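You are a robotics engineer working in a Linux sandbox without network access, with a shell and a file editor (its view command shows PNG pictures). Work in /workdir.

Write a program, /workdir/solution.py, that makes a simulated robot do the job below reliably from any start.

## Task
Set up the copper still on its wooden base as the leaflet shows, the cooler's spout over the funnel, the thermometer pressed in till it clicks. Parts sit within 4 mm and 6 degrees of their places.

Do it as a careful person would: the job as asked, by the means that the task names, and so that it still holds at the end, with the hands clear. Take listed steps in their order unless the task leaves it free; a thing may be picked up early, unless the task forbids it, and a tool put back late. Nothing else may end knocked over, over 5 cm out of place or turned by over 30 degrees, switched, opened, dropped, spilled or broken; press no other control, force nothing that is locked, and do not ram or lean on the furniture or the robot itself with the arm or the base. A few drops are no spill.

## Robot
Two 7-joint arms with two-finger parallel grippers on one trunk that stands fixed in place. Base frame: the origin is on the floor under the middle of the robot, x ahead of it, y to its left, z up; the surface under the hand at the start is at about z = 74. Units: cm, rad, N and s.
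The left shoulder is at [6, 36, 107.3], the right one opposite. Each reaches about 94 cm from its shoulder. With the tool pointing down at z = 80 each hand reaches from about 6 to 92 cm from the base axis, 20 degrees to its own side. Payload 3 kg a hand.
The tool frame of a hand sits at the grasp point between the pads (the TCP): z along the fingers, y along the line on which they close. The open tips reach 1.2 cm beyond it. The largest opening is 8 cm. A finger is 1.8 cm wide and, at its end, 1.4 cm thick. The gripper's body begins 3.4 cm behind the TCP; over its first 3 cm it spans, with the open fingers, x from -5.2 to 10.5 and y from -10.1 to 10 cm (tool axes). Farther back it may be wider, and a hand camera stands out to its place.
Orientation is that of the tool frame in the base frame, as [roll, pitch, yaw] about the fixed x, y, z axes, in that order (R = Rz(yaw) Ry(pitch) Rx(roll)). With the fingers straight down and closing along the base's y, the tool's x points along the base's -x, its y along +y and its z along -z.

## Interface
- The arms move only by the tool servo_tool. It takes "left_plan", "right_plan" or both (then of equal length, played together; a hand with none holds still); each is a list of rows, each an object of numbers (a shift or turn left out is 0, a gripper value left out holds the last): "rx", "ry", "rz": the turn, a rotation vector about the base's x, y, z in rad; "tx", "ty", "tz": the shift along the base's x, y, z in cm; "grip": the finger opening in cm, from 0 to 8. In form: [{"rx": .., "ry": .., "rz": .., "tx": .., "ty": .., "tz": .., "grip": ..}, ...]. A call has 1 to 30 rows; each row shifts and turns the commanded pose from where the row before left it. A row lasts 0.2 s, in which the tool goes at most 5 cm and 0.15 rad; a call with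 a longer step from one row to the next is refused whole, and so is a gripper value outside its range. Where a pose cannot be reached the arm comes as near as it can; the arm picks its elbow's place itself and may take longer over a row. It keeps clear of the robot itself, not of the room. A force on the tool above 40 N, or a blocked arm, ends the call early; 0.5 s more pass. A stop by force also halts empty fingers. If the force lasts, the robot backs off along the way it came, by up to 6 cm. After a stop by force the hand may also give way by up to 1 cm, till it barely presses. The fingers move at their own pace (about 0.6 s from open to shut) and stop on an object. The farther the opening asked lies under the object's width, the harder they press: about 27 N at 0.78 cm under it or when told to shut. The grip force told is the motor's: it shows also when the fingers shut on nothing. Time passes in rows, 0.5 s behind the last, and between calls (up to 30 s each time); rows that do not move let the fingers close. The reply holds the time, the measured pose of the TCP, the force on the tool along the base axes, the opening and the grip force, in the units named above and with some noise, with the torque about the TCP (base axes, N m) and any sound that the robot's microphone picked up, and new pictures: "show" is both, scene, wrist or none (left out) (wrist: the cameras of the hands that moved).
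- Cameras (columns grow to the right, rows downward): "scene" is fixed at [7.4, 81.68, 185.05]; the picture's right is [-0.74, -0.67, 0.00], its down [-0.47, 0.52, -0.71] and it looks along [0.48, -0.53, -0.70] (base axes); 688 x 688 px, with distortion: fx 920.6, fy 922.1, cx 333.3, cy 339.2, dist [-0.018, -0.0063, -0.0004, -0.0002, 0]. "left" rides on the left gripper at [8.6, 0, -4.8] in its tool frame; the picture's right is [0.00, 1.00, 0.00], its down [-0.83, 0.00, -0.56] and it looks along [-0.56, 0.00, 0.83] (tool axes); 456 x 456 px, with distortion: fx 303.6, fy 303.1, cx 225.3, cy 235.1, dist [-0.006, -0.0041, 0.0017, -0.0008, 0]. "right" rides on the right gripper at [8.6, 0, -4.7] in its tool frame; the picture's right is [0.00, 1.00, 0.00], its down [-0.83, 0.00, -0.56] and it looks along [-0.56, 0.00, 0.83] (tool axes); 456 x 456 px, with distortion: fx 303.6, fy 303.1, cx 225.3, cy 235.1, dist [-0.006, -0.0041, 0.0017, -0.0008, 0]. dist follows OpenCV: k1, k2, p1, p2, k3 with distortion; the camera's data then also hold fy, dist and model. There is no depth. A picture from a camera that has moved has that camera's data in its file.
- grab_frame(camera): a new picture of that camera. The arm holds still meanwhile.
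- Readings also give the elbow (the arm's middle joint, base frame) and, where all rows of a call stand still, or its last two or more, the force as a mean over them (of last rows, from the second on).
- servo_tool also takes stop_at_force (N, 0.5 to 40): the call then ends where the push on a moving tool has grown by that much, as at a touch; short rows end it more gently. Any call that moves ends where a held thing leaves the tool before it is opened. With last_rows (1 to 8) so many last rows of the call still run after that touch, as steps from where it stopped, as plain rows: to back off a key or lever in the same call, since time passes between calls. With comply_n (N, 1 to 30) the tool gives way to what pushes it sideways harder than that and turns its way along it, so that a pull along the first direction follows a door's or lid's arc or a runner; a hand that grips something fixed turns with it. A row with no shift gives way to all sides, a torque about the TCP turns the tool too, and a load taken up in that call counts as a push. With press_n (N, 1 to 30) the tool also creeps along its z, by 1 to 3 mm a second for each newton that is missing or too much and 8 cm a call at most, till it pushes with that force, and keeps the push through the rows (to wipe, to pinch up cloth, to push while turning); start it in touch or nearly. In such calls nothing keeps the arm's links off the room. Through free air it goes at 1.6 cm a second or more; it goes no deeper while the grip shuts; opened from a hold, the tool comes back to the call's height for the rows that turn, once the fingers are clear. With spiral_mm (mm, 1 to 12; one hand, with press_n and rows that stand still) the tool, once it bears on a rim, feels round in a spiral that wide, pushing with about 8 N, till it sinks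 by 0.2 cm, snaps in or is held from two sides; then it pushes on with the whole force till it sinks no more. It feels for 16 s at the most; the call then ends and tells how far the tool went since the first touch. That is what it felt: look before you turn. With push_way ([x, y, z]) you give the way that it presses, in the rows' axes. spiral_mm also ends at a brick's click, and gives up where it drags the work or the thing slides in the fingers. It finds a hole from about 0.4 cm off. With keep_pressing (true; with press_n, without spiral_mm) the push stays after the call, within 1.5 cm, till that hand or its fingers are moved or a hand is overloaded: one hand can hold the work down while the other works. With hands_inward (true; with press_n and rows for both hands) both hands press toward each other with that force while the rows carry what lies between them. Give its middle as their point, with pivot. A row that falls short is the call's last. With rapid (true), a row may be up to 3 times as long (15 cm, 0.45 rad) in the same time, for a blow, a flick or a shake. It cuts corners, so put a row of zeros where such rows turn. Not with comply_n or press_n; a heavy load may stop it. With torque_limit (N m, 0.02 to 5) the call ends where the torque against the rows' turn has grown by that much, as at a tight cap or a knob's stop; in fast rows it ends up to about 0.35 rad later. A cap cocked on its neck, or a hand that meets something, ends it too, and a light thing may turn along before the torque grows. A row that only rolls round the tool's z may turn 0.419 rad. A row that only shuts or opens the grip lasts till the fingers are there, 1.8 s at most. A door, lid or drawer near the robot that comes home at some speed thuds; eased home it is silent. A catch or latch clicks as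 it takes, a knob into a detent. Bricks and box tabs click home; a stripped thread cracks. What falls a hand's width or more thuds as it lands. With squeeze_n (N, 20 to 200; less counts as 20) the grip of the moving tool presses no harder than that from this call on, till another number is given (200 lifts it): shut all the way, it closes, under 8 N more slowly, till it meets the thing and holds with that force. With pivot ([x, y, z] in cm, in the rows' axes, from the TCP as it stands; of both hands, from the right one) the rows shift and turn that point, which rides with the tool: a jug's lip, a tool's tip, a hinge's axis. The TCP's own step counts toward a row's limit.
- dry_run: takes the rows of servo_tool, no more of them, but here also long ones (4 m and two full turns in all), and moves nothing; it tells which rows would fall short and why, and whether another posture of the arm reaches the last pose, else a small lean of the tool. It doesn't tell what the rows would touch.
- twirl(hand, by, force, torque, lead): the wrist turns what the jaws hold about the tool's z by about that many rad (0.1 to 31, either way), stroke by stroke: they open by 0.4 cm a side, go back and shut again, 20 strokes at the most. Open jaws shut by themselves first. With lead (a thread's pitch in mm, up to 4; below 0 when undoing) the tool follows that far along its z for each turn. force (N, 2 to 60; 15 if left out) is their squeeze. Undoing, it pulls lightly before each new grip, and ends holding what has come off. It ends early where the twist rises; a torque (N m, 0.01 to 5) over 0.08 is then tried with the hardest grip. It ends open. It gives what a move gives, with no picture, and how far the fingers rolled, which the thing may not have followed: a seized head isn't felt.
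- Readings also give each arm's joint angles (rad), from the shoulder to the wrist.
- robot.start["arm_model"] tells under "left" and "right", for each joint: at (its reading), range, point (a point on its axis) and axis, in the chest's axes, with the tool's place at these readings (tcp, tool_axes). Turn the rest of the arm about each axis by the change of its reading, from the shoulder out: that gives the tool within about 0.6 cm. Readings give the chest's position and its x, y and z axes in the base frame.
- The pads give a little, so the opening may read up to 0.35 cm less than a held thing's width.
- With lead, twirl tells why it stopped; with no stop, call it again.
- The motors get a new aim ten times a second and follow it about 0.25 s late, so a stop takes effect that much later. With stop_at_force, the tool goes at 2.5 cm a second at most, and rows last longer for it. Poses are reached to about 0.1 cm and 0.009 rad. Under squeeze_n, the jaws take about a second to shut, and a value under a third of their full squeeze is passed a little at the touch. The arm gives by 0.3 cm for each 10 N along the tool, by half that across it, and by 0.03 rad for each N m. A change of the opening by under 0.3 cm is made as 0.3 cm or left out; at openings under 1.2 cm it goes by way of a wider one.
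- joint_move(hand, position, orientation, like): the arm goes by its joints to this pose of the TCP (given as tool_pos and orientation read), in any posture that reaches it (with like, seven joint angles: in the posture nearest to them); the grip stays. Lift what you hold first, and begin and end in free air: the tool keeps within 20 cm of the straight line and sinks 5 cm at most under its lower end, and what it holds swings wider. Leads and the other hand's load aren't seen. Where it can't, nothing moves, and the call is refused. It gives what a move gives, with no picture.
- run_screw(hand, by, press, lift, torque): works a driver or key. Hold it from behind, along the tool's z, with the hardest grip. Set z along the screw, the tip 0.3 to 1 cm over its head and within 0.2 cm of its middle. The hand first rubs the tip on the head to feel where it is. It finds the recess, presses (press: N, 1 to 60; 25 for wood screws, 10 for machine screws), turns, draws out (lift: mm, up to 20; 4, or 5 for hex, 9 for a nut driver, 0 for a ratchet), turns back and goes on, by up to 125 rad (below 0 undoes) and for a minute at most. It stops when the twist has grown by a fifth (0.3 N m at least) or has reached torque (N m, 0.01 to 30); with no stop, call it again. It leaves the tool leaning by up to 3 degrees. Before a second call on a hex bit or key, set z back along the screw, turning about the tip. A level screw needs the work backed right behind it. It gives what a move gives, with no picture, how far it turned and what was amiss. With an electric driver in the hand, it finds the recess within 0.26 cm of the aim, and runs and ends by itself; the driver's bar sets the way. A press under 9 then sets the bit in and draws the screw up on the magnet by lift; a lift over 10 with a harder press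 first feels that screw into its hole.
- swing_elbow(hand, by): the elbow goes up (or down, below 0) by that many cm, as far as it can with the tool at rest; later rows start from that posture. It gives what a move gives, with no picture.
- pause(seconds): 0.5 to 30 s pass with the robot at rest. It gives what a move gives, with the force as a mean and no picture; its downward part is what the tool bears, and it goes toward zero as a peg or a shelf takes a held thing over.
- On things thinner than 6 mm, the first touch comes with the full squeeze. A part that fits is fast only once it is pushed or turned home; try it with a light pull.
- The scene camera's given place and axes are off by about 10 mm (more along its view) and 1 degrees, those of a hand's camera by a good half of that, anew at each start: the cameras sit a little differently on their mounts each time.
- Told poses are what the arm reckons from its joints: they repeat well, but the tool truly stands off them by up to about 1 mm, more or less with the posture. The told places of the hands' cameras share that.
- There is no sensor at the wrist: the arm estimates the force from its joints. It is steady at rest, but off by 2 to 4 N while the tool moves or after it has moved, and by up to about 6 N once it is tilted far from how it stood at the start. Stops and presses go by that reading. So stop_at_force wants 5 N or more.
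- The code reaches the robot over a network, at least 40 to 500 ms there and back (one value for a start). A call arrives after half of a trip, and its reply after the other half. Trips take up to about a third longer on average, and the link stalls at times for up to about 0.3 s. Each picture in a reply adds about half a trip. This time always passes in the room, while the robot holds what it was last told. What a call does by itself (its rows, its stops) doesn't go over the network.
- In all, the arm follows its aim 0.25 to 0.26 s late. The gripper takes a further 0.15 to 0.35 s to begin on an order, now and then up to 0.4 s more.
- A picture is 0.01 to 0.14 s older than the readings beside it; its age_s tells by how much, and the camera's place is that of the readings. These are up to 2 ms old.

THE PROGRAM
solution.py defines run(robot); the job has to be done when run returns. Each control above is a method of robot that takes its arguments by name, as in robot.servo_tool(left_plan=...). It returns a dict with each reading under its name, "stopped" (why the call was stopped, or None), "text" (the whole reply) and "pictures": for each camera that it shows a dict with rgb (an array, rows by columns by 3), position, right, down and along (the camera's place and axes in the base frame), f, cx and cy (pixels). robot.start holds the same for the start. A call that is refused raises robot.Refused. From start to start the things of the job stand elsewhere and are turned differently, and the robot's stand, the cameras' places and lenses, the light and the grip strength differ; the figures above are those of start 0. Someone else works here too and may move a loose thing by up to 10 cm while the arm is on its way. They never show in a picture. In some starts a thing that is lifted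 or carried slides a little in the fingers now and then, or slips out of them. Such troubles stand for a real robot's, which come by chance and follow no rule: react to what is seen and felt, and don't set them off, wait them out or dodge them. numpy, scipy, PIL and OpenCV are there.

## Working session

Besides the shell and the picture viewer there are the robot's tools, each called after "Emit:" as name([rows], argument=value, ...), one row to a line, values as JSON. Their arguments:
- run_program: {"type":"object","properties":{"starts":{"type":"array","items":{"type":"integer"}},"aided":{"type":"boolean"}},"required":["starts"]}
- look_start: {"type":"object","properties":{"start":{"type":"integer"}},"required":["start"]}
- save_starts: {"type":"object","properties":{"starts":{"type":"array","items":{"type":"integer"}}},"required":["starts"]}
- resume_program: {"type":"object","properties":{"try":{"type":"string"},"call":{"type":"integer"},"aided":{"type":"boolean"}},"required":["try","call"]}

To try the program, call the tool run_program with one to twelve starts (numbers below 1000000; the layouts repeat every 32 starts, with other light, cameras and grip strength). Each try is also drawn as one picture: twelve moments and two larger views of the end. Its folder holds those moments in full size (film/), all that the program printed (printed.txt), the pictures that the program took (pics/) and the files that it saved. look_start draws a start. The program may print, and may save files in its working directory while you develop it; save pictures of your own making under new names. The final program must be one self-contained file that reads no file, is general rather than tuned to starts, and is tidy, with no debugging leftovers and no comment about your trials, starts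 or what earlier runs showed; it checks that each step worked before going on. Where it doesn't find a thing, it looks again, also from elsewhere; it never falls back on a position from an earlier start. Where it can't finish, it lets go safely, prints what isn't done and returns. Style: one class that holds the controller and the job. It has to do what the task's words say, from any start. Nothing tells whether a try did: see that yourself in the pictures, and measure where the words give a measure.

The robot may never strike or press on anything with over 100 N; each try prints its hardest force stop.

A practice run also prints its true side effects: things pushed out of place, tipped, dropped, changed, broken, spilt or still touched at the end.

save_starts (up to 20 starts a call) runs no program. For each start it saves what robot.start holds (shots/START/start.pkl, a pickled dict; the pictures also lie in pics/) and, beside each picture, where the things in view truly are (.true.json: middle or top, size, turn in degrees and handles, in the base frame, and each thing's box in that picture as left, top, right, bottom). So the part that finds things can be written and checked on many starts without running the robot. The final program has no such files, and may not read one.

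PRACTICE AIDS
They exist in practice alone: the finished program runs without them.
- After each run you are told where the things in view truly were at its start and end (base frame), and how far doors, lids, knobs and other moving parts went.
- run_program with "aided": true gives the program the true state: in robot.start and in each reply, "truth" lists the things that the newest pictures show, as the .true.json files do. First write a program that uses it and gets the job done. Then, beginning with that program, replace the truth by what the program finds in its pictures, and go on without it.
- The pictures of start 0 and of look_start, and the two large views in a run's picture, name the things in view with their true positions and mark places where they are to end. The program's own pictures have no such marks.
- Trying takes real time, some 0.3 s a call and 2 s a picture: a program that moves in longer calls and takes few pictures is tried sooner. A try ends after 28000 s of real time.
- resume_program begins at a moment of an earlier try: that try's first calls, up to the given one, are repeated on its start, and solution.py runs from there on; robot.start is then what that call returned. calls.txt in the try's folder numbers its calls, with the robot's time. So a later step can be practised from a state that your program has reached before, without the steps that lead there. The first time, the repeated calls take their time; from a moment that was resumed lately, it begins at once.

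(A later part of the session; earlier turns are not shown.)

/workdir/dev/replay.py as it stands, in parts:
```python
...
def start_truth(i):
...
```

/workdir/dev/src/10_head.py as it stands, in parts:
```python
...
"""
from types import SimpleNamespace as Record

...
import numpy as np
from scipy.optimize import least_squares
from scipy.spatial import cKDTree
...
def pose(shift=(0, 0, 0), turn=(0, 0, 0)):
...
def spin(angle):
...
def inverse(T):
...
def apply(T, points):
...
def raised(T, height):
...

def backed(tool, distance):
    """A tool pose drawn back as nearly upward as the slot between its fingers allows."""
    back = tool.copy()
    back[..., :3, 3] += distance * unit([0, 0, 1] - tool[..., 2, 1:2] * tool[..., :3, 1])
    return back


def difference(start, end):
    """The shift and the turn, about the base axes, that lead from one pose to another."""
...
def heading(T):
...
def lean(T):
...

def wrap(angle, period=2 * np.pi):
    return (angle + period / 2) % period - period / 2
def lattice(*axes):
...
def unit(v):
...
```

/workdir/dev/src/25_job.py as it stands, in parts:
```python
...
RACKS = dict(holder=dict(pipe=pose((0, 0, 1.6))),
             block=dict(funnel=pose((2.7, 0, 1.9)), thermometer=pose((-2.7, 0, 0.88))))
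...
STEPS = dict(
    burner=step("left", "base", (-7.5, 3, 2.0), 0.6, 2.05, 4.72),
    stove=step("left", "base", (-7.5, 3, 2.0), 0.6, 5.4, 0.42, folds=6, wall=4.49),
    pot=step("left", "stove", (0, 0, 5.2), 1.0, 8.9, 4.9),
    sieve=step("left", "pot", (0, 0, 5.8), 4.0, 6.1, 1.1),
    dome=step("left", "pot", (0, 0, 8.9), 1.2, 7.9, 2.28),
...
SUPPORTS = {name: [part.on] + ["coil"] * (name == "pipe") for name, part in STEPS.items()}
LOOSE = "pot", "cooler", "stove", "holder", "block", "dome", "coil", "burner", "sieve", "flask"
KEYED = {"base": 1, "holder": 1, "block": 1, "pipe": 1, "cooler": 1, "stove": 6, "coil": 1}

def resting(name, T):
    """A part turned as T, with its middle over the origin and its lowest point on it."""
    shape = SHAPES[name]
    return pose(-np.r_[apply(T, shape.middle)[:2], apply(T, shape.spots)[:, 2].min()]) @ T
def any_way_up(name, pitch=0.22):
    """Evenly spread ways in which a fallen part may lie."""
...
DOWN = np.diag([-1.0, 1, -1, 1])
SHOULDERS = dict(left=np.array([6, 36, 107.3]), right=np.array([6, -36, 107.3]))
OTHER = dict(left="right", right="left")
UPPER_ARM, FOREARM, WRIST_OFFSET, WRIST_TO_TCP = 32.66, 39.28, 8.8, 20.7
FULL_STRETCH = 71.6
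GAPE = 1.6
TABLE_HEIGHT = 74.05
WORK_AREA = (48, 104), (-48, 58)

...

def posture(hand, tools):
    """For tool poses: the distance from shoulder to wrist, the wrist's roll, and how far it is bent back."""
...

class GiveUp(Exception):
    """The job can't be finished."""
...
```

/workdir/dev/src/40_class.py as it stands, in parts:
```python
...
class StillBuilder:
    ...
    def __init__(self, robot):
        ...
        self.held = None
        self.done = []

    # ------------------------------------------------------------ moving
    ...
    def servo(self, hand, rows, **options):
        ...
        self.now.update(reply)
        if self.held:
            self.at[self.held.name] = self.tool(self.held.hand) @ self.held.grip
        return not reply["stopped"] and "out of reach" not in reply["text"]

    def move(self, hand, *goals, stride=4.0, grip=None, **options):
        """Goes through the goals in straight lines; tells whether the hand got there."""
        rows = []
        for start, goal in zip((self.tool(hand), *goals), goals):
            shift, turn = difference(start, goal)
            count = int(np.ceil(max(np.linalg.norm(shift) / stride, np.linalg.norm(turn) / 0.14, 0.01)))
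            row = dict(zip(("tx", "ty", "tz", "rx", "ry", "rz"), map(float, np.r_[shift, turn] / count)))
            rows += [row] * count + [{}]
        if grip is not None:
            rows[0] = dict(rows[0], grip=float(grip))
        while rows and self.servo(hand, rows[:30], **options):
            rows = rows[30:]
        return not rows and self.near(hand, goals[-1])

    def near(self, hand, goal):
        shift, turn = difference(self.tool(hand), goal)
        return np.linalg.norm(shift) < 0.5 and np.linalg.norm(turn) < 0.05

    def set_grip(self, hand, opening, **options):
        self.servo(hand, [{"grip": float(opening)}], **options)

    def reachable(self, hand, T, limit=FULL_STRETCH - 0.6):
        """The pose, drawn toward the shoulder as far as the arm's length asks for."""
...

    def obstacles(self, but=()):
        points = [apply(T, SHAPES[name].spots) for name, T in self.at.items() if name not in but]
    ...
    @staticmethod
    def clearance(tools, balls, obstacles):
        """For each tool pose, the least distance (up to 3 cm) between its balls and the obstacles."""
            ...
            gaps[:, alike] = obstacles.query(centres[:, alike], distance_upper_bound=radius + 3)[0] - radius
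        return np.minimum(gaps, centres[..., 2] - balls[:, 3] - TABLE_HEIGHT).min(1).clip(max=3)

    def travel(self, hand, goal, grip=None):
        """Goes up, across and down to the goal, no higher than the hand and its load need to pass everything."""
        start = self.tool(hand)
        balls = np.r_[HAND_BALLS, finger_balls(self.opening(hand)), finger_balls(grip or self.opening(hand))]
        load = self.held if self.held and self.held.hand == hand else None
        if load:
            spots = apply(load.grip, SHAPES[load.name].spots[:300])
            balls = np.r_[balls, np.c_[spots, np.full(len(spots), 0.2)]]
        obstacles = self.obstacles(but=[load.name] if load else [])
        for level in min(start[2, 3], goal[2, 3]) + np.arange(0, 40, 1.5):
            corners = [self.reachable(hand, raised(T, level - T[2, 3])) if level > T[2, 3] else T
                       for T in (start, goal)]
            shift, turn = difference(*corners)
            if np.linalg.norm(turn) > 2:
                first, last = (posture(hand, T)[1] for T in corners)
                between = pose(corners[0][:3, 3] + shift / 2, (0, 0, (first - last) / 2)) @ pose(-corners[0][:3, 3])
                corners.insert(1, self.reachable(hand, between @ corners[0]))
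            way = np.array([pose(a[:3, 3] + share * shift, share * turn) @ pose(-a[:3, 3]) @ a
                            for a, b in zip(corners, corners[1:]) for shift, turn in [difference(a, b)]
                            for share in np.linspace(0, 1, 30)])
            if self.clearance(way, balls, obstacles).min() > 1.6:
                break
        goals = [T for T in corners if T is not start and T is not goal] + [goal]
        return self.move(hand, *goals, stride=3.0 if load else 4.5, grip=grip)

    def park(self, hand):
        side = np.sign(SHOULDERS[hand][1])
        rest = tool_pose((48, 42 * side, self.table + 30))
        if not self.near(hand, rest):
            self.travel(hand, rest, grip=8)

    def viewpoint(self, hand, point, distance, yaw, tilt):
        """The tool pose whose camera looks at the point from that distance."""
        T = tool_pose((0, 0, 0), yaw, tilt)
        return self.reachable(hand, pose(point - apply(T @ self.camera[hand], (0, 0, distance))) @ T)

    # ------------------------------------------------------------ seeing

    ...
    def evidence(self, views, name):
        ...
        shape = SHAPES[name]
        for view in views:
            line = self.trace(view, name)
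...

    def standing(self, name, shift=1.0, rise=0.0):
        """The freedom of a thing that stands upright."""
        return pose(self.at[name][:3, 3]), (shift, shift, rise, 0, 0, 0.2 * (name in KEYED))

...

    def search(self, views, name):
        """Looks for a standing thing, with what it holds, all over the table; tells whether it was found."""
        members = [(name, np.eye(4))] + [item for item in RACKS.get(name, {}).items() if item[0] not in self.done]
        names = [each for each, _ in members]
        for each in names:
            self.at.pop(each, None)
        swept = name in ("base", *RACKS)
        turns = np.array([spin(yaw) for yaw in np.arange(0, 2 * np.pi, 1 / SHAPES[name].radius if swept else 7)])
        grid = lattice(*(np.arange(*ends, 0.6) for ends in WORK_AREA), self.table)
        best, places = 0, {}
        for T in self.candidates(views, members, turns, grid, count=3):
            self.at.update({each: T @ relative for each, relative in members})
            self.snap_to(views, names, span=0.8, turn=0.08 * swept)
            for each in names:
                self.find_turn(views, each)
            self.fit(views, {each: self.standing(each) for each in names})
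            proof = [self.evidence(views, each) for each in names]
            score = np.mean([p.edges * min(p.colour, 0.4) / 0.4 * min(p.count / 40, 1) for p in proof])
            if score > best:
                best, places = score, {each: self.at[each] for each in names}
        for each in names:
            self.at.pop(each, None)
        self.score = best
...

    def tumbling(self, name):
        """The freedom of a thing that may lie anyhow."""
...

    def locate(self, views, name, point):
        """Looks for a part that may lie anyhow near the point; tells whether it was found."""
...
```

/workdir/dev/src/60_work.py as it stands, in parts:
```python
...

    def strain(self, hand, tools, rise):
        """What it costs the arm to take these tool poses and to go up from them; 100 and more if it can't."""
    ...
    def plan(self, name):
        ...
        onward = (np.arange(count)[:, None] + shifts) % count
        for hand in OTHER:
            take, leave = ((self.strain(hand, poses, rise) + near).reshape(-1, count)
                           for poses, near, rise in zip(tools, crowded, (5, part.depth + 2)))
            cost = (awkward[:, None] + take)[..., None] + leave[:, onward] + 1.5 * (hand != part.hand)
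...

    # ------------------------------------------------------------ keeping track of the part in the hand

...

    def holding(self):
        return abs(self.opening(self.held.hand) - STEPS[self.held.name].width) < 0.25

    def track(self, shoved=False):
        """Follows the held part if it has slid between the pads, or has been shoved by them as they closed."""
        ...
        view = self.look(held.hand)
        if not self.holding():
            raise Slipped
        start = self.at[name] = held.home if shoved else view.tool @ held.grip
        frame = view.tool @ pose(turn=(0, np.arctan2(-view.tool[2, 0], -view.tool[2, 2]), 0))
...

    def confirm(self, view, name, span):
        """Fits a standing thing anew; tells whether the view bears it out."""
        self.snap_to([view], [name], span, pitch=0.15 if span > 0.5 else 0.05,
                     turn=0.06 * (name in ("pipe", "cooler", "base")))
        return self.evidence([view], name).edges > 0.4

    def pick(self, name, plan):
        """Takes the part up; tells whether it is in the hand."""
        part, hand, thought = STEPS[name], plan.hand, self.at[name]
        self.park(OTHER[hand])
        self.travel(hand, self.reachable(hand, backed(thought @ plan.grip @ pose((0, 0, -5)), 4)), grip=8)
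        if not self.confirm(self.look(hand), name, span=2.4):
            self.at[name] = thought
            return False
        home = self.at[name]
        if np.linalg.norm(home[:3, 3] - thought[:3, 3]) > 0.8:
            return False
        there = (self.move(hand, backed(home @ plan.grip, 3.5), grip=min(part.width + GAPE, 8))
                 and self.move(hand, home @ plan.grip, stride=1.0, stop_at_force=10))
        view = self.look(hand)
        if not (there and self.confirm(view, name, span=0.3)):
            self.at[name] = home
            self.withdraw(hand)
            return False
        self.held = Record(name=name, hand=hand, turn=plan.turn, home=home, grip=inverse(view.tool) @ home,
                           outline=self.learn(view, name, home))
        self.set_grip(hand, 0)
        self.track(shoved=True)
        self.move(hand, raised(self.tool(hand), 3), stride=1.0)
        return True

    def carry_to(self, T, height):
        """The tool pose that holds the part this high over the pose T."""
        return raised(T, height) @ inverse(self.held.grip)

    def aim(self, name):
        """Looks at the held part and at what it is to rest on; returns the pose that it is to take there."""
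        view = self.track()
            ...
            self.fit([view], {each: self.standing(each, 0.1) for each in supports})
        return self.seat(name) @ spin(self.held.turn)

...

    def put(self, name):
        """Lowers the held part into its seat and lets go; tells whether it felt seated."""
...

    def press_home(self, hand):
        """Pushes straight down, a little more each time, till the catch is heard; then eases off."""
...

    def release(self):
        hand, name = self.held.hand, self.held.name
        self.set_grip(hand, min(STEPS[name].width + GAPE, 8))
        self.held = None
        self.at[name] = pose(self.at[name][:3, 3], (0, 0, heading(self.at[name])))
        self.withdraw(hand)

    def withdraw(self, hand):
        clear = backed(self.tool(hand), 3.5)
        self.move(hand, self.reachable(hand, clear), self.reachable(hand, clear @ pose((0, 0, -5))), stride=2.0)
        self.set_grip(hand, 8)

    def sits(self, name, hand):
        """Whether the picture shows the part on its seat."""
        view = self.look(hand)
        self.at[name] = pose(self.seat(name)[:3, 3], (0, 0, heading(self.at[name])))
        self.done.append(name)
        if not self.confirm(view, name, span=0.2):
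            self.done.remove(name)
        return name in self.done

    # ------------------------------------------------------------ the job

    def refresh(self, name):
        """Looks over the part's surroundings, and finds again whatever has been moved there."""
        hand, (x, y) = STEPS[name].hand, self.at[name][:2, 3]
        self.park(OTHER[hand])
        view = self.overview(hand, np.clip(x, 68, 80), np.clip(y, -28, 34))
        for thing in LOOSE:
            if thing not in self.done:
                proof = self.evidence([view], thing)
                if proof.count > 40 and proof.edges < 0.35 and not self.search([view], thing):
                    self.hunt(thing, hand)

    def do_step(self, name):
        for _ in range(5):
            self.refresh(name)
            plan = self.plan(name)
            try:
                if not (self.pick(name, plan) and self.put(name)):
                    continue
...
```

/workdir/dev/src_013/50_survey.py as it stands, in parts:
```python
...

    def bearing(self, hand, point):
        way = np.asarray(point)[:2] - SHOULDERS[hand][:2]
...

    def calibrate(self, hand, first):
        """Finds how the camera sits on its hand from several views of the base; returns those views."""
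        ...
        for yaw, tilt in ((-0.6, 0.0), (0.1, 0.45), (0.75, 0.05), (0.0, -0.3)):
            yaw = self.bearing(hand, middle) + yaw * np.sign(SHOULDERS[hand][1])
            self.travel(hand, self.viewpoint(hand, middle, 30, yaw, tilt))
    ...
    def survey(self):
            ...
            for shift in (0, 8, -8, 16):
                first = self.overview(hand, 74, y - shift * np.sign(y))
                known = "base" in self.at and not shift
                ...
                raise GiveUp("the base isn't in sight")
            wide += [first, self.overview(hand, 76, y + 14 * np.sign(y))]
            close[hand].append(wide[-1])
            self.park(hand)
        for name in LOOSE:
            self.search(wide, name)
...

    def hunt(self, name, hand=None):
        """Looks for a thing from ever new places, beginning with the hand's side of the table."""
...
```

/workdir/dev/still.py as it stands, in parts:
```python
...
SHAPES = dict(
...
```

```bash
cd /workdir/dev && cp -r src src_018 && python3 - <<'EOF'
import re
def sub(path,a,b,new):
    s=open(path).read(); i=s.index(a); j=s.index(b,i) if b else len(s); open(path,'w').write(s[:i]+new+s[j:])
def rep(path,a,new,n=1):
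    s=open(path).read(); assert s.count(a)>=1,(path,a); open(path,'w').write(s.replace(a,new))

sub('src/10_head.py','def backed(','def difference','''def backed(tool, distance):
    return tool @ pose((0, 0, -distance))


''')
rep('src/10_head.py','from scipy.optimize','from scipy.ndimage import maximum_filter1d\nfrom scipy.optimize')
rep('src/10_head.py','def wrap(','''def upper_side(T):
    """The turn about a frame's z axis at which its side faces up."""
    return np.arctan2(T[2, 1], T[2, 0]) if lean(T) > 1e-3 else 0.0


def upright(T):
    return pose(T[:3, 3], (0, 0, heading(T)))


def wrap(''')

rep('src/25_job.py','''LOOSE = "pot"''','''RACK_OF = {name: rack for rack, names in RACKS.items() for name in names}
LOOSE = "pot"''')
rep('src/25_job.py','''

def resting(''','''
# For fallen parts: a second place to hold them (frame, width, wall), and the lean at which they lie at rest.
SECOND_HOLD = dict(stove=(pose((0, 0, 0.76), (np.pi, 0, 0)), 0.42, 4.49), flask=(pose((0, 0, 1.4)), 4.72, 0),
                   pipe=(pose((7.5, 0, 3.3)), 1.1, 0))
LYING = dict(pot=2.1, dome=2.1, flask=1.97, sieve=1.47, pipe=1.69)


def resting(''')
rep('src/25_job.py','OTHER = dict(left="right", right="left")\n','OTHER = dict(left="right", right="left")\nSIDE = dict(left=1, right=-1)\n')
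rep('src/25_job.py','FULL_STRETCH = 71.6\n','FULL_STRETCH = 71.6\nROLL_MIDDLE, ROLL_REACH = 0.78, 2.6\nIMPOSSIBLE = 100\n')
sub('src/25_job.py','def posture(','class GiveUp','''def bearing(hand, point):
    way = np.asarray(point)[:2] - SHOULDERS[hand][:2]
    return np.arctan2(way[1], way[0])


def posture(hand, tools):
    """For tool poses: the distance from shoulder to wrist, the wrist's roll, and how far it is bent back."""
    z = tools[..., :3, 2]
    flange = tools[..., :3, 3] - WRIST_TO_TCP * z - SHOULDERS[hand]
    outward = unit(flange * [1, 1, 0])
    forward = unit(outward - (outward * z).sum(-1, keepdims=True) * z)
    across = flange - (flange * z).sum(-1, keepdims=True) * z
    far = np.linalg.norm(flange, axis=-1, keepdims=True) > 70
    wrist = flange - WRIST_OFFSET * np.where(far, unit(across), forward)
    stretch = np.linalg.norm(wrist, axis=-1)
    roll = np.arctan2((forward * tools[..., :3, 1]).sum(-1), -(forward * tools[..., :3, 0]).sum(-1))
    opening = np.clip((FOREARM ** 2 + stretch ** 2 - UPPER_ARM ** 2) / (2 * FOREARM * stretch), -1, 1)
    slope = np.arccos(opening) - np.arcsin(wrist[..., 2] / stretch) + 0.21
    return stretch, SIDE[hand] * roll, slope - np.arctan2(-z[..., 2], (z * outward).sum(-1))


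def strain(hand, tools, rise):
    """What it costs the arm to take these tool poses, and to go up and back from them."""
    cost = 0
    for poses in (tools, raised(tools, rise), backed(tools, 3.5)):
        stretch, roll, bend = posture(hand, poses)
        beyond = (stretch > FULL_STRETCH - 0.4) | (np.abs(wrap(roll - ROLL_MIDDLE)) > ROLL_REACH) | (bend > 0.5)
        cost = cost + (np.maximum(stretch - 66, 0) / 5) ** 2 + 0.4 * roll ** 2 + 20 * np.maximum(bend - 0.2, 0) ** 2
        cost = cost + 3 * IMPOSSIBLE * beyond
    return cost / 3


def reachable(hand, tools):
    """The poses, drawn toward the shoulder as far as the arm's length asks for."""
    tools = tools.copy()
    for _ in range(100):
        far = posture(hand, tools)[0] > FULL_STRETCH - 0.6
        if not far.any():
            break
        tools[..., :3, 3] -= 0.3 * far[..., None] * unit((tools[..., :3, 3] - SHOULDERS[hand]) * [1, 1, 0])
    return tools


def blend(hand, start, goal, stride):
    """Poses from one to another, half a row apart, between which the wrist doesn't have to roll past its stop."""
    ends = []
    for T in (start, goal):
        swing = unit(np.cross([0, 0, -1], T[:3, 2])) * lean(T @ DOWN)
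        middle = bearing(hand, T[:3, 3]) - SIDE[hand] * ROLL_MIDDLE
        ends.append(np.r_[T[:3, 3], swing, middle + wrap(heading(pose(turn=-swing) @ T @ DOWN) - middle)])
    change = ends[1] - ends[0]
    rows = int(max(np.linalg.norm(change[:2]) / stride, np.linalg.norm(change[3:]) / 0.13)) + 1
    return np.array([pose(x[:3], x[3:6]) @ spin(x[6]) @ DOWN for x in np.linspace(*ends, 2 * rows + 1)])


def grips_round(frame, width, wall, lying, tilts, lifts=(0,), handicap=0):
    """Grips that close across the z axis of a frame, or on a wall round it, with the pads reaching 1.2 cm below
    its origin. A lift draws the pads off the axis, so that they stay clear of the table."""
    tilt, lift, side = lattice(tilts, (0,) if wall else lifts, list({wall, -wall})).T
    points = np.c_[-lift * np.sin(tilt), side, 1.2 * (np.abs(np.cos(tilt)) - 1) + 0.9 * np.abs(np.sin(tilt))]
    tools = np.array([tool_pose(point, 0, angle) for point, angle in zip(points, tilt)])
    turns = np.array([frame @ spin(upper_side(lying @ frame) + k * np.pi / 18) for k in range(36)])
    awkward = handicap + 8 * lift ** 2 + (0.5 if handicap else 3) * tilt ** 2
    return Record(tools=(turns[:, None] @ tools).reshape(-1, 4, 4), awkward=np.tile(awkward, 36), width=width)


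def grips_for(name, lying):
    """Families of grips on a part that lies so: the tool's poses in the part's frame, and how awkward each is."""
    part, tilts, lifts = STEPS[name], np.arange(-2.6, 2.61, 0.1), (0, 0.3, 0.6, 0.9)
    if name == "pipe":
        roll, pitch = lattice(np.arange(-0.7, 0.71, 0.1), np.arange(0, 0.61, 0.1)).T
        arch = pose((-1, 0, part.grip), (0, 0.115, 0))
        tools = np.array([arch @ pose(turn=(a, 0, 0)) @ tool_pose((0, 0, 0), np.pi, b) for a, b in zip(roll, pitch)])
        yield Record(tools=tools, awkward=2 * roll ** 2 + 2 * pitch ** 2, width=part.width)
    else:
        hold = pose((0, 0, part.grip)), part.width, part.wall
        yield grips_round(*hold, lying, np.arange(0, 1.0, 0.08))
        yield grips_round(*hold, lying, tilts, lifts, handicap=10)
    if name in SECOND_HOLD:
        yield grips_round(*SECOND_HOLD[name], lying, tilts, lifts, handicap=10)


''')

p='src/40_class.py'
rep(p,'        self.done = []\n','        self.disturbed = set()\n        self.done = []\n')
sub(p,'        if self.held:\n            self.at[self.held.name] = self.tool','    def near(','''        if self.held:
            self.at[self.held.name] = self.tool(hand) @ self.held.grip
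            if abs(self.opening(hand) - self.held.width) > 0.25 or "left the tool" in reply["text"]:
                raise Slipped
        return not reply["stopped"] and "out of reach" not in reply["text"]

    def move(self, hand, *goals, stride=4.0, grip=None, **options):
        """Goes through the goals in straight lines, halting at corners; tells whether the hand got there."""
        rows, way = [], np.zeros(3)
        for start, goal in zip((self.tool(hand), *goals), goals):
            shift, turn = difference(start, goal)
            count = int(np.ceil(max(np.linalg.norm(shift) / stride, np.linalg.norm(turn) / 0.14, 0.01)))
            row = dict(zip(("tx", "ty", "tz", "rx", "ry", "rz"), map(float, np.r_[shift, turn] / count)))
            corner = np.linalg.norm(way) > 0.8 and unit(way) @ unit(shift) < 0.5
            rows, way = rows + [{}] * int(corner) + [row] * count, shift / count
        rows.append({})
        if grip is not None:
            rows[0] = dict(rows[0], grip=float(grip))
        while rows and self.servo(hand, rows[:30], **options):
            rows = rows[30:]
        return self.near(hand, goals[-1])

''')
sub(p,'    def reachable(','    def obstacles','')
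sub(p,'    def travel(','    # ------------------------------------------------------------ seeing','''    def travel(self, hand, goal, grip=None):
        """Goes up, across and down to the goal, clear of everything. A load is carried no higher than need be."""
        start, stride = self.tool(hand), 3.0 if self.held else 4.5
        balls = np.r_[HAND_BALLS, finger_balls(self.opening(hand)), finger_balls(grip or self.opening(hand))]
        if self.held:
            spots = apply(self.held.grip, SHAPES[self.held.name].spots[:300])
            balls = np.r_[balls, np.c_[spots, np.full(len(spots), 0.2)]]
        way = blend(hand, start, goal, 0.98 * stride)
        levels = (start[2, 3] if self.held else max(start[2, 3], goal[2, 3])) + np.arange(0, 36, 1.5)
        tools = np.tile(way, (len(levels), 1, 1, 1))
        tools[..., 2, 3] = levels[:, None]
        tools = reachable(hand, tools)
        gaps = self.clearance(tools.reshape(-1, 4, 4), balls, self.obstacles(but=[self.held.name] if self.held else []))
        blocked = gaps.reshape(len(levels), -1)[:-1] < 1.6
        needed = (blocked * np.arange(1, len(levels))[:, None]).max(0)
        needed = np.maximum.accumulate(maximum_filter1d(needed, 7)) if self.held else np.full(len(way), needed.max())
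        goals = tools[needed, np.arange(len(way))][::2]
        return self.move(hand, *goals[int(needed[0] == 0):], goal, stride=stride, grip=grip)

    def park(self, hand):
        rest = tool_pose((48, 42 * SIDE[hand], self.table + 30))
        if not self.near(hand, rest):
            self.travel(hand, rest, grip=8)

    def observe(self, hand, point, distance, yaw=0.0, tilt=0.0):
        """Takes a picture of the point, from that distance or as near to it as there is room for the hand."""
        self.park(OTHER[hand])
        T = tool_pose((0, 0, 0), yaw, tilt)
        tools = reachable(hand, np.array([pose(point - apply(T @ self.camera[hand], (0, 0, distance + more))) @ T
                                          for more in range(0, 30, 3)]))
        roomy = self.clearance(tools, np.r_[HAND_BALLS, finger_balls(8)], self.obstacles()) > 2.5
        self.travel(hand, tools[roomy.argmax() if roomy.any() else -1], grip=8)
        return self.look(hand)

''')
rep(p,'''        """The freedom of a thing that stands upright."""
        return pose(self.at[name][:3, 3]), (shift, shift, rise, 0, 0, 0.2 * (name in KEYED))''','''        """The freedom of a thing that stays on what it rests on."""
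        return pose(self.at[name][:3, 3]), (shift, shift, 0, 0, 0, 0.2 * (name in KEYED or lean(self.at[name]) > 0.1))''')
rep(p,'def standing(self, name, shift=1.0, rise=0.0)','def standing(self, name, shift=1.0)')
sub(p,'    def search(','    def tumbling','''    def search(self, views, name):
        """Looks for a standing thing, with what it holds, all over the table; tells whether it was found."""
        members = {name: np.eye(4), **{each: T for each, T in RACKS.get(name, {}).items() if each not in self.disturbed}}
        known, best, places = self.at, 0.4, {}
        others = self.at = {each: T for each, T in known.items() if each not in members}
        swept = name in ("base", *RACKS)
        turns = np.array([spin(yaw) for yaw in np.arange(0, 2 * np.pi, 1 / SHAPES[name].radius if swept else 7)])
        grid = lattice(*(np.arange(*ends, 0.6) for ends in WORK_AREA), self.table)
        for T in self.candidates(views, list(members.items()), turns, grid, count=3):
            self.at = {**others, **{each: T @ relative for each, relative in members.items()}}
            self.snap_to(views, list(members), span=0.8, turn=0.08 * swept)
            for each in members:
                self.find_turn(views, each)
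            self.fit(views, {each: self.standing(each) for each in members})
            proof = [self.evidence(views, each) for each in members]
            score = np.mean([p.edges * min(p.colour / 0.4, 1) * min(p.count / 40, 1) for p in proof])
            if score > best:
                best, places = score, self.at
        self.at = places or known
        return bool(places)

''')
sub(p,'    def locate(',None,'''    def locate(self, views, name, point, guesses=()):
        """Looks for a part that may lie anyhow near the point, or as guessed; tells whether it was found."""
        known, trials, span = self.at, [], np.arange(-9, 9.1, 0.6)
        self.at = {each: T for each, T in known.items() if each != name}
        grid = point + lattice(span, span, (0, 0.6, 1.3, 2, 2.9))
        for T in [*guesses, *self.candidates(views, [(name, np.eye(4))], any_way_up(name), grid, count=20, bare="do")]:
            self.at[name] = T
            self.fit(views, {name: self.tumbling(name)}, reaches=(6, 5, 4, 3, 2))
            self.find_turn(views, name)
            self.fit(views, {name: self.tumbling(name)}, reaches=(3, 2, 1.5))
            proof = self.evidence(views, name)
            if proof.edges * min(proof.colour / 0.4, proof.count / 100, 1) > 0.5:
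                trials.append(((proof.edges - 0.3) * proof.colour * np.sqrt(proof.count), self.at[name]))
        self.at = known
        if trials:
            self.at[name] = max(trials, key=lambda trial: trial[0])[1]
        return bool(trials)
''')

p='src/50_survey.py'
sub(p,'    def bearing(','    def calibrate','''    def overview(self, hand, x, y):
        return self.observe(hand, np.array([x, y, self.table]), 42)

''')
sub(p,'            yaw = self.bearing','        for view in views:','''            views.append(self.observe(hand, middle, 30, bearing(hand, middle) + yaw * SIDE[hand], tilt))
''')
rep(p,'''        for hand in OTHER:
            self.park(hand)
        for hand, y''','''        self.park("right")
        for hand, y''')
rep(p,'''            close[hand].append(wide[-1])
            self.park(hand)
''','''            close[hand].append(wide[-1])
''')
rep(p,'shift * np.sign(y)','shift * SIDE[hand]'); rep(p,'14 * np.sign(y)','14 * SIDE[hand]')
sub(p,'    def hunt(',None,'''    def study(self, point):
        """Views of a place from three sides."""
        hand = "left" if point[1] > 0 else "right"
        return [self.observe(hand, point + [0, 0, 2], 26, bearing(hand, point) + yaw) for yaw in (-0.8, 0, 0.8)]

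    def hunt(self, name):
        """Looks for a thing where it was last, then ever farther from there."""
        last = apply(self.at.get(name, self.at["base"]), SHAPES[name].middle)
        places = lattice((61, 78, 95), np.arange(-46, 60, 17), self.table)
        places = [np.r_[last[:2], self.table], *sorted(places, key=lambda place: np.linalg.norm(place - last))]
        if name not in STEPS:
            if any(self.search(self.study(place), name) for place in places):
                return
        else:
            self.disturbed.add(name)
            if self.find_on_seat(name, last) or any(self.find_fallen(name, place) for place in places):
                return
        raise GiveUp(f"the {name} isn't in sight")

    def find_fallen(self, name, place):
        """Looks for a part round a place on the table; tells whether it was found."""
        views = self.study(place)
        if not self.locate(views, name, place):
            return False
        middle = np.r_[apply(self.at[name], SHAPES[name].middle)[:2], self.table]
        if np.linalg.norm(middle - place) > 5:
            views = self.study(middle)
            if not self.locate(views, name, middle, [self.at[name]]):
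                return False
        self.settle(views, name)
        return True

    def find_on_seat(self, name, last):
        """Looks for a part that was last near its seat in and on that seat; tells whether it was found."""
        if any(each not in ("base", *self.done) for each in SUPPORTS[name]):
            return False
        seat = self.seat(name)
        if np.linalg.norm((last - seat[:3, 3])[:2]) > 6:
            return False
        views = self.study(apply(seat, SHAPES[name].middle))
        guesses = [raised(seat, height) @ pose(turn=(*tip, 0)) for height in (0, 0.5, STEPS[name].depth)
                   for tip in ((0, 0), (0.25, 0), (-0.25, 0), (0, 0.25), (0, -0.25))]
        found = self.locate(views, name, seat[:3, 3], guesses)
        if found:
            self.settle(views, name)
        return found

    def settle(self, views, name):
        """Takes a part that has been found nearly upright to stand upright."""
        if lean(self.at[name]) < 0.06:
            self.at[name] = upright(self.at[name])
            if self.at[name][2, 3] < self.table + 0.3:
                self.at[name][2, 3] = self.table
            self.fit(views, {name: self.standing(name)})
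''')

p='src/60_work.py'
sub(p,'    def strain(','    # ------------------------------------------------------------ keeping track','''    def crowding(self, tools, width, obstacles):
        """What it costs to come so near the obstacles, with the fingers open round a part."""
        fingers = finger_balls(min(width + GAPE, 8))
        whole, cost = np.r_[HAND_BALLS, fingers], 0
        for poses, balls, margin in ((tools, HAND_BALLS, 2.0), (tools, fingers, 1.0), (backed(tools, 3.5), whole, 2.0),
                                     (raised(backed(tools, 5), 4), whole, 1.5), (raised(tools, 4), whole, 1.0)):
            gap = self.clearance(poses, balls, obstacles)
            cost = cost + 3 * np.maximum(margin - gap, 0) ** 2 + IMPOSSIBLE * (gap < 0.1 * margin)
        return cost

    def fouling(self, name, tools, width):
        """What it costs to come so near the part itself with the hand, and with more of the fingers than the pads."""
        own = cKDTree(apply(self.at[name], SHAPES[name].spots))
        hand, fingers = (self.clearance(tools, balls, own, floor=0) for balls in (HAND_BALLS, finger_balls(width + GAPE)))
        return 3 * np.maximum(1 - hand, 0) ** 2 + IMPOSSIBLE * ((hand < 0.1) | (fingers < 0.4))

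    def berths(self, name, obstacles):
        """Where a part may be taken next, best first: to its seat, to stand in its rack or on the table, or to lie
        handier. Each is a set of poses of one height and lean, with what each costs."""
        part, now = STEPS[name], self.at[name]
        turns = np.array([spin(turn) for turn in np.linspace(0, 2 * np.pi, part.folds or 36, endpoint=False)])
        if lean(now) < 0.35 or name in RACK_OF:
            yield Record(kind="seat", poses=self.seat(name) @ turns, costs=np.zeros(len(turns)), rise=part.depth + 2)
        if name in RACK_OF:
            stand = self.at[RACK_OF[name]] @ RACKS[RACK_OF[name]][name]
            yield Record(kind="rack", poses=stand @ turns, costs=np.full(len(turns), 12), rise=4)
        spots = lattice(np.arange(62, 81, 4.5), np.arange(-42, 52, 4.5), self.table)
        room = obstacles.query(spots + [0, 0, 3])[0] - SHAPES[name].radius
        costs = 0.05 * np.linalg.norm(spots - now[:3, 3], axis=1) + 0.1 * np.maximum(10 - room, 0) ** 2
        costs += IMPOSSIBLE * (room < 2.5)
        best = costs.argsort()[:12]
        places = np.array([pose(spot, (0, 0, yaw)) for spot in spots[best] for yaw in np.arange(18) * np.pi / 9])
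        costs = np.repeat(costs[best], 18)
        twists = upper_side(now) + (np.arange(0, 6.2, np.pi / 6) if abs(now[2, 2]) > 0.95 else np.zeros(1))
        for tip in (0, 0.2, 0.4, 0.55) * (name not in RACK_OF):
            poses = places @ resting(name, pose(turn=(0, -tip, 0)) @ spin(-twists[0]))
            yield Record(kind="table", poses=poses, costs=costs + 12 + 30 * tip ** 2, rise=4)
        for twist in (np.pi / 2, -np.pi / 2) if name == "pipe" else twists:
            poses = places @ resting(name, pose(turn=(0, -LYING.get(name, np.pi / 2), 0)) @ spin(-twist))
            ahead = np.array([tool_pose(apply(T, (0, 0, part.grip)) + [0, 0, 1], np.arctan2(T[1, 2], T[0, 2]), -0.8)
                              for T in poses])
            next_time = np.minimum(*(strain(hand, ahead, 5) for hand in OTHER)) + self.crowding(ahead, 3, obstacles)
            yield Record(kind="table", poses=poses, costs=costs + 35 + next_time, rise=4)

    def plan(self, name):
        """The hand, its pose in the part's frame, and the berth that suit both ends of the way best."""
        now, obstacles, best = self.at[name], self.obstacles(but=[name]), Record(cost=IMPOSSIBLE, hand=None)
        berths = list(self.berths(name, obstacles))
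        for family, hand in product(grips_for(name, now), OTHER):
            take = family.awkward + strain(hand, now @ family.tools, 5) + 1.5 * (hand != STEPS[name].hand)
            grips, take = family.tools[take < best.cost], take[take < best.cost]
            take += self.crowding(now @ grips, family.width, obstacles) + self.fouling(name, now @ grips, family.width)
            for berth in berths:
                above = self.clearance(berth.poses[0] @ grips, HAND_BALLS, cKDTree([[0, 0, 0]])) > 0.2
                usable = np.flatnonzero(above & (take + berth.costs.min() < best.cost))
                tools = berth.poses[:, None] @ grips[usable]
                least = berth.costs[:, None] + take[usable] + strain(hand, tools, berth.rise)
                for batch in np.split(least.argsort(axis=None), range(400, 16000, 400)):
                    if not len(batch) or least.flat[batch[0]] > best.cost:
                        break
                    cost = least.flat[batch] + self.crowding(tools.reshape(-1, 4, 4)[batch], family.width, obstacles)
                    if cost.min() < best.cost:
                        place, grip = np.unravel_index(batch[cost.argmin()], least.shape)
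                        best = Record(cost=cost.min(), hand=hand, grip=grips[usable[grip]], width=family.width,
                                      kind=berth.kind, goal=berth.poses[place])
        if not best.hand:
            raise GiveUp(f"there is no way to grip the {name}")
        return best

''')
sub(p,'    def holding(','    def track','')
rep(p,'''        if not self.holding():
            raise Slipped
''','')
sub(p,'    def confirm(','    def carry_to','''    def confirm(self, view, name, span):
        """Fits a thing at rest anew; tells whether the view bears it out."""
        before = self.at[name]
        self.snap_to([view], [name], span, pitch=0.15 if span > 0.5 else 0.05,
                     turn=0.06 * (name in ("pipe", "cooler") or lean(before) > 0.1))
        if self.evidence([view], name).edges > 0.4:
            return True
        self.at[name] = before
        return False

    def pick(self, name, plan):
        """Takes the part up; tells whether it is in the hand."""
        hand, thought = plan.hand, self.at[name]
        self.park(OTHER[hand])
        self.travel(hand, reachable(hand, raised(backed(thought @ plan.grip, 5), 4)), grip=8)
        if not self.confirm(self.look(hand), name, span=2.4):
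            return False
        home = self.at[name]
        if np.linalg.norm(home[:3, 3] - thought[:3, 3]) > 0.8:
            return False
        there = (self.move(hand, backed(home @ plan.grip, 3.5), grip=min(plan.width + GAPE, 8))
                 and self.move(hand, home @ plan.grip, stride=1.0, stop_at_force=10))
        view = self.look(hand)
        if not (there and self.confirm(view, name, span=0.3)):
            self.withdraw(hand)
            return False
        self.disturbed.add(name)
        self.held = Record(name=name, hand=hand, width=plan.width, home=home, grip=inverse(view.tool) @ home,
                           outline=self.learn(view, name, home))
        self.set_grip(hand, 0)
        self.track(shoved=True)
        self.move(hand, raised(self.tool(hand), 3), stride=1.0)
        return True

''')
rep(p,'''    def aim(self, name):
        """Looks at the held part and at what it is to rest on; returns the pose that it is to take there."""''','''    def aim(self, name):
        """Looks at the held part and at what it is to rest on; returns its seat."""''')
rep(p,'return self.seat(name) @ spin(self.held.turn)','return self.seat(name)')
sub(p,'    def put(','    def press_home','''    def put(self, name, goal):
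        """Lowers the held part into its seat and lets go; tells whether it felt seated."""
        part, hand = STEPS[name], self.held.hand
        turn = inverse(self.seat(name)) @ goal
        for _ in range(3 * self.travel(hand, self.carry_to(goal, part.depth + 2))):
            for gap in (1.0, 0.5):
                goal = self.aim(name) @ turn
                self.move(hand, self.carry_to(goal, part.depth + gap))
            if name == "thermometer":
                seated = self.lower(goal, 1.7) and self.press_home(hand)
            else:
                seated = self.lower(goal, 0.25)
            if seated:
                self.release()
                return True
            self.move(hand, raised(self.tool(hand), goal[2, 3] + part.depth + 1.2 - self.at[name][2, 3]), stride=1.0)
        self.set_down(self.held.home)
        return False

    def set_down(self, goal):
        """Sets the held part down on the table or in its rack."""
        hand = self.held.hand
        self.travel(hand, self.carry_to(goal, 3))
        self.track()
        self.move(hand, self.carry_to(goal, 2.5))
        self.lower(goal, 0.25 if self.held.name in RACK_OF and lean(goal) < 0.1 else 1.0)
        self.release()

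''')
sub(p,'    def release(',None,'''    def release(self):
        held, self.held = self.held, None
        self.set_grip(held.hand, min(held.width + GAPE, 8))
        self.withdraw(held.hand)

    def abandon(self):
        """Takes the hand away from a part that has left the fingers, or that they hold amiss."""
        hand, self.held = self.held.hand, None
        self.now.update(self.robot.pause(seconds=1.5))
        if self.opening(hand) > 0.2:
            self.set_grip(hand, min(self.opening(hand) + GAPE, 8))
        self.withdraw(hand)

    def withdraw(self, hand):
        clear = backed(self.tool(hand), 3.5)
        self.move(hand, reachable(hand, clear), reachable(hand, raised(backed(clear, 3), 2)), stride=2.0)
        self.set_grip(hand, 8)

    def sits(self, name, hand):
        """Whether the picture shows the part on its seat."""
        view = self.look(hand)
        self.at[name] = pose(self.seat(name)[:3, 3], (0, 0, heading(self.at[name])))
        self.done.append(name)
        if not self.confirm(view, name, span=0.2):
            self.done.remove(name)
        return name in self.done

    def in_place(self, name):
        """Whether the pose that a part was found in is that of its seat."""
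        if any(each not in ("base", *self.done) for each in SUPPORTS[name]):
            return False
        off, folds = inverse(self.seat(name)) @ self.at[name], STEPS[name].folds
        turn = abs(wrap(heading(off), 2 * np.pi / folds)) if folds else 0
        return np.linalg.norm(off[:3, 3]) < 0.3 and max(lean(off), turn) < 0.08

    # ------------------------------------------------------------ the job

    def refresh(self, name):
        """Looks over the part's surroundings, and finds again whatever has been moved there; tells if any was."""
        x, y = self.at[name][:2, 3]
        hand = STEPS[name].hand if abs(y) < 20 else "left" if y > 0 else "right"
        view, moved = self.overview(hand, np.clip(x, 68, 80), np.clip(y, -28, 34)), False
        for thing in (*LOOSE, *self.disturbed.intersection(RACK_OF)):
            if thing not in self.done:
                proof = self.evidence([view], thing)
                if proof.count > 40 and proof.edges < 0.35:
                    moved = True
                    if thing in self.disturbed or not self.search([view], thing):
                        self.hunt(thing)
        return moved

    def inspect(self):
        """Looks the still over, and finds again any part that is no longer where it was put."""
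        middle = apply(self.at["base"], (0, 1, 11))
        views = [self.observe(hand, middle, 36, bearing(hand, middle), 0.3) for hand in OTHER]
        for name in list(self.done):
            proof = self.evidence(views, name)
            if proof.count > 60 and proof.edges < 0.3:
                self.done.remove(name)
                self.recover(name)

    def recover(self, name):
        self.hunt(name)
        if self.in_place(name):
            self.done.append(name)

    def try_step(self, name):
        """Takes the part to its seat or, if it has fallen, to where it is handier."""
        self.refresh(name)
        plan = self.plan(name)
        try:
            if not self.pick(name, plan):
                if self.refresh(name):
                    return
            elif plan.kind != "seat":
                self.set_down(plan.goal)
            elif self.put(name, plan.goal) and self.sits(name, plan.hand):
                return
        except Slipped:
            self.abandon()
            self.recover(name)
            self.inspect()
        else:
            self.recover(name)

    def missing(self):
        return [name for name in STEPS if name not in self.done]

    def run(self):
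        tries = Counter()
        try:
            self.survey()
            while self.missing():
                name = self.missing()[0]
                tries[name] += 1
                if tries[name] > 8:
                    raise GiveUp(f"the {name} doesn't go into its place")
                self.try_step(name)
                if not self.missing():
                    self.inspect()
        except (GiveUp, self.robot.Refused) as reason:
            print(f"Not finished: {reason}. Not in place: {', '.join(self.missing())}.")
            if self.held:
                self.set_down(self.held.home)
        for hand in OTHER:
            self.park(hand)

''')
rep('src/10_head.py','from types','from collections import Counter\nfrom itertools import product\nfrom types')
rep('src/40_class.py','def clearance(tools, balls, obstacles):','def clearance(tools, balls, obstacles, floor=TABLE_HEIGHT):')
rep('src/40_class.py','centres[..., 2] - balls[:, 3] - TABLE_HEIGHT','centres[..., 2] - balls[:, 3] - floor')
EOF
cat > t_plan.py <<'EOF'
from replay import *
class B(StillBuilder):
    def __init__(s): s.at={}; s.leaflet=np.zeros((1,3)); s.table=74.05; s.done=[]; s.disturbed=set(); s.held=None
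def scene(i):
    b=B(); b.at=start_truth(i)
    if len(b.at)<14: return None
    far = max(apply(b.at[name], SHAPES[name].spots)[:, 0].max() for name in ("base", "cooler", "coil"))
    y, z = np.mgrid[-45:8:1.0, 0:28:1.0].reshape(2, -1)
    b.leaflet = np.c_[far + 2 + 0.4 * z, b.at["base"][1, 3] + y, 74 + z]
    return b
if __name__=='__main__':
  for i in eval(sys.argv[1]):
    b=scene(i)
    if not b: print(i,'missing'); continue
    out=[];t=time.time()
    for n in STEPS:
        try:
            p=b.plan(n); a=b.at[n]@p.grip; b.at[n]=p.goal if p.kind=='seat' else b.seat(n); c=b.at[n]@p.grip
            az=lambda T:np.degrees(np.arctan2(-T[0,1],T[1,1]))
            out.append(f"{n[:4]} {p.hand[0]} {p.cost:.1f} t{np.degrees(np.arccos(-a[2,2])):.0f}"+(' '+p.kind)*(p.kind!='seat'))
        except GiveUp as e: out.append(n+' FAIL'); b.at[n]=b.seat(n)
    print(i,f'{time.time()-t:.0f}s','|'.join(out),flush=True)
EOF
./build.sh && python3 t_plan.py "range(0,8)"
```

```text
0 8s burn l 1.5 t18|stov l 0.2 t9|pot l 1.1 t28|siev l 0.2 t14|dome l 0.2 t14|flas l 0.7 t23|funn r 1.1 t14|cool r 0.4 t18|coil r 0.5 t18|pipe r 2.2 t29|ther l 0.5 t18
1 7s burn l 1.3 t14|stov l 0.1 t5|pot l 0.1 t9|siev l 0.2 t9|dome l 0.2 t14|flas l 0.7 t23|funn r 0.7 t9|cool r 0.5 t23|coil r 0.6 t23|pipe r 1.7 t35|ther l 0.8 t18
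2 9s burn l 1.2 t14|stov l 0.0 t0|pot l 2.1 t41|siev l 0.0 t5|dome l 0.0 t5|flas l 1.2 t23|funn r 0.7 t14|cool r 0.2 t5|coil r 0.1 t9|pipe r 1.5 t18|ther l 0.7 t9
3 8s burn l 1.3 t18|stov l 0.1 t5|pot l 1.5 t32|siev l 0.2 t14|dome l 0.2 t14|flas l 1.0 t23|funn r 0.6 t9|cool r 0.4 t18|coil r 0.5 t18|pipe r 2.4 t29|ther l 0.8 t18
4 8s burn l 1.4 t18|stov l 0.1 t9|pot l 0.5 t18|siev l 0.2 t14|dome l 0.2 t14|flas l 0.6 t23|funn r 0.7 t9|cool r 0.4 t9|coil r 0.2 t14|pipe r 1.8 t26|ther l 0.8 t18
5 8s burn l 1.3 t14|stov l 0.1 t9|pot l 0.8 t23|siev l 0.1 t9|dome l 0.2 t9|flas l 0.7 t23|funn r 0.7 t9|cool r 0.6 t18|coil r 0.5 t18|pipe r 1.9 t29|ther l 0.8 t14
6 9s burn l 1.3 t14|stov l 0.1 t5|pot l 0.4 t18|siev l 0.1 t9|dome l 0.1 t9|flas l 0.6 t23|funn r 1.3 t9|cool r 0.9 t23|coil r 0.5 t18|pipe r 2.1 t29|ther l 0.7 t14
7 9s burn l 1.2 t18|stov l 0.1 t0|pot l 0.4 t18|siev l 0.1 t5|dome l 0.1 t9|flas l 0.6 t23|funn r 0.9 t9|cool r 0.7 t23|coil r 0.2 t14|pipe r 1.3 t29|ther l 0.7 t14
```

```bash
cd /workdir/dev && cat > t_fall.py <<'EOF'
from t_plan import *
ATT=dict(burner=[1.57,2.25],stove=[1.57,np.pi],pot=[2.1],sieve=[1.47],dome=[2.1],flask=[1.97],funnel=[.9,1.57,np.pi],cooler=[1.57],coil=[1.57],pipe=[1.69],thermometer=[1.57,1.1,np.pi])
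rng=np.random.default_rng(int(sys.argv[3]) if len(sys.argv)>3 else 0)
for n in sys.argv[1].split(','):
  for tip in ATT[n]:
    out=[]; t=time.time()
    for k in range(int(sys.argv[2])):
        b=scene(int(rng.integers(0,14)))
        for m in STEPS:
            if m==n: break
            b.at[m]=b.seat(m); b.done.append(m)
        a,c=b.at[n][:2,3],b.seat(n)[:2,3]; ob=b.obstacles(but=[n])
        while True:
            p=a+(c-a)*rng.uniform(0,.7)+rng.normal(size=2)*5
            tw=rng.choice([-np.pi/2,np.pi/2]) if n=='pipe' else rng.uniform(0,6.3)
            T=pose([*p,74.05],(0,0,rng.uniform(-np.pi,np.pi)))@resting(n,pose(turn=(0,-tip,0))@spin(tw))
            if p[0]>55 and ob.query(apply(T,SHAPES[n].spots))[0].min()>.1 and apply(T,SHAPES[n].spots)[:,2].min()>74: break
        b.at[n]=T; seq=''
        for i in range(4):
            try: pl=b.plan(n)
            except GiveUp: seq+='X(%d,%d %d)'%(*p,np.degrees(np.arctan2(T[1,2],T[0,2]))); break
            seq+={'seat':'S','rack':'R'}.get(pl.kind,'U' if lean(pl.goal)<.6 else 'L')+'%d'%pl.cost
            if pl.kind=='seat': break
            g=pl.goal
            if pl.kind=='table' and lean(g)<.6: g=pose([*g[:2,3],74.05],(0,0,heading(g)))
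            b.at[n]=g
        out.append(seq)
    print(n,int(np.degrees(tip)),'%ds'%((time.time()-t)/len(out)),' '.join(out),flush=True)
EOF
(python3 t_fall.py burner,stove,pot,sieve,dome,flask 10 > a.txt 2>&1 &  python3 t_fall.py funnel,cooler,coil,pipe,thermometer 10 > b.txt 2>&1; wait); cat a.txt b.txt
```

```text
burner 89 2s U47S1 U33S1 U33U13U13U13 U59S1 U32S1 U39S1 U33S1 L53U24S1 U23S1 U29S1
burner 128 2s L54U22S1 L53U23S1 L54U20S1 L54U23S1 X(70,23 149) X(71,14 -125) X(61,11 -80) X(63,33 -176) L60U24S1 L68U22S1
stove 89 2s U15S0 U20S2 U22S0 U17S0 U27S0 U17S0 U23S0 U17S0 U24S0 U19S0
stove 180 3s L49U18S0 L49U17S0 L48U17S0 L49U18S0 L51U18S0 L51U20S0 L49U18S0 L53U20S0 L51U18S0 L50U20S0
pot 120 0s X(88,19 -56) X(96,25 -22) U47S0 X(91,17 -161) U34S0 X(93,18 -135) U34S0 X(83,20 -56) U46S0 X(89,24 -23)
sieve 84 1s U21S0 U16S0 U14S0 U17S0 U18S0 U16S0 U15S0 U19S0 U14S0 U15S0
dome 120 0s U47S0 X(79,20 2) U37S0 L67U33S0 U39S0 U33S0 U37S0 U39S0 U34S0 U33S0
flask 112 2s U37S0 U35S1 U40S0 X(68,3 104) U35S0 U36S0 U34S0 U43S0 U39S0 U35S0
funnel 51 1s X(65,-9 -31) S17 S32 S16 S18 S20 S4 X(67,-12 131) S3 S28
funnel 89 0s X(73,-12 -118) X(64,-6 -98) X(57,-5 114) S27 S16 S7 S4 S29 X(68,2 118) S22
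funnel 180 1s X(63,-1 26) X(55,-7 112) X(56,6 -149) X(56,10 142) X(68,-10 126) X(61,-7 -111) X(63,-8 153) X(58,2 -153) X(62,-3 128) X(65,-2 99)
cooler 89 0s X(83,-18 -10) X(87,-16 -60) X(90,-12 161) X(84,-18 134) L49U15S4 U20S0 U21S4 X(97,-16 49) X(79,-17 -30) X(86,-5 162)
coil 89 1s U52S1 U28S2 U31S0 U30S0 U30S0 U31S0 U41S1 X(90,-21 71) U18S2 U36S0
pipe 96 0s X(69,-8 -4) L67L54L54L54 L63S16 X(72,-16 131) L65S15 S26 X(69,-25 -64) X(83,-10 -81) X(63,-20 172) S25
thermometer 89 0s S22 S11 S5 S5 S10 S13 S4 S13 S14 S25
thermometer 63 0s S3 S2 S20 S2 S22 S16 S21 S17 S7 S6
thermometer 180 1s X(55,9 -156) X(58,1 -69) X(67,6 -79) X(63,10 94) X(62,0 -2) X(58,10 -25) X(61,5 69) X(55,5 59) X(64,7 -31) X(63,7 -98)
```

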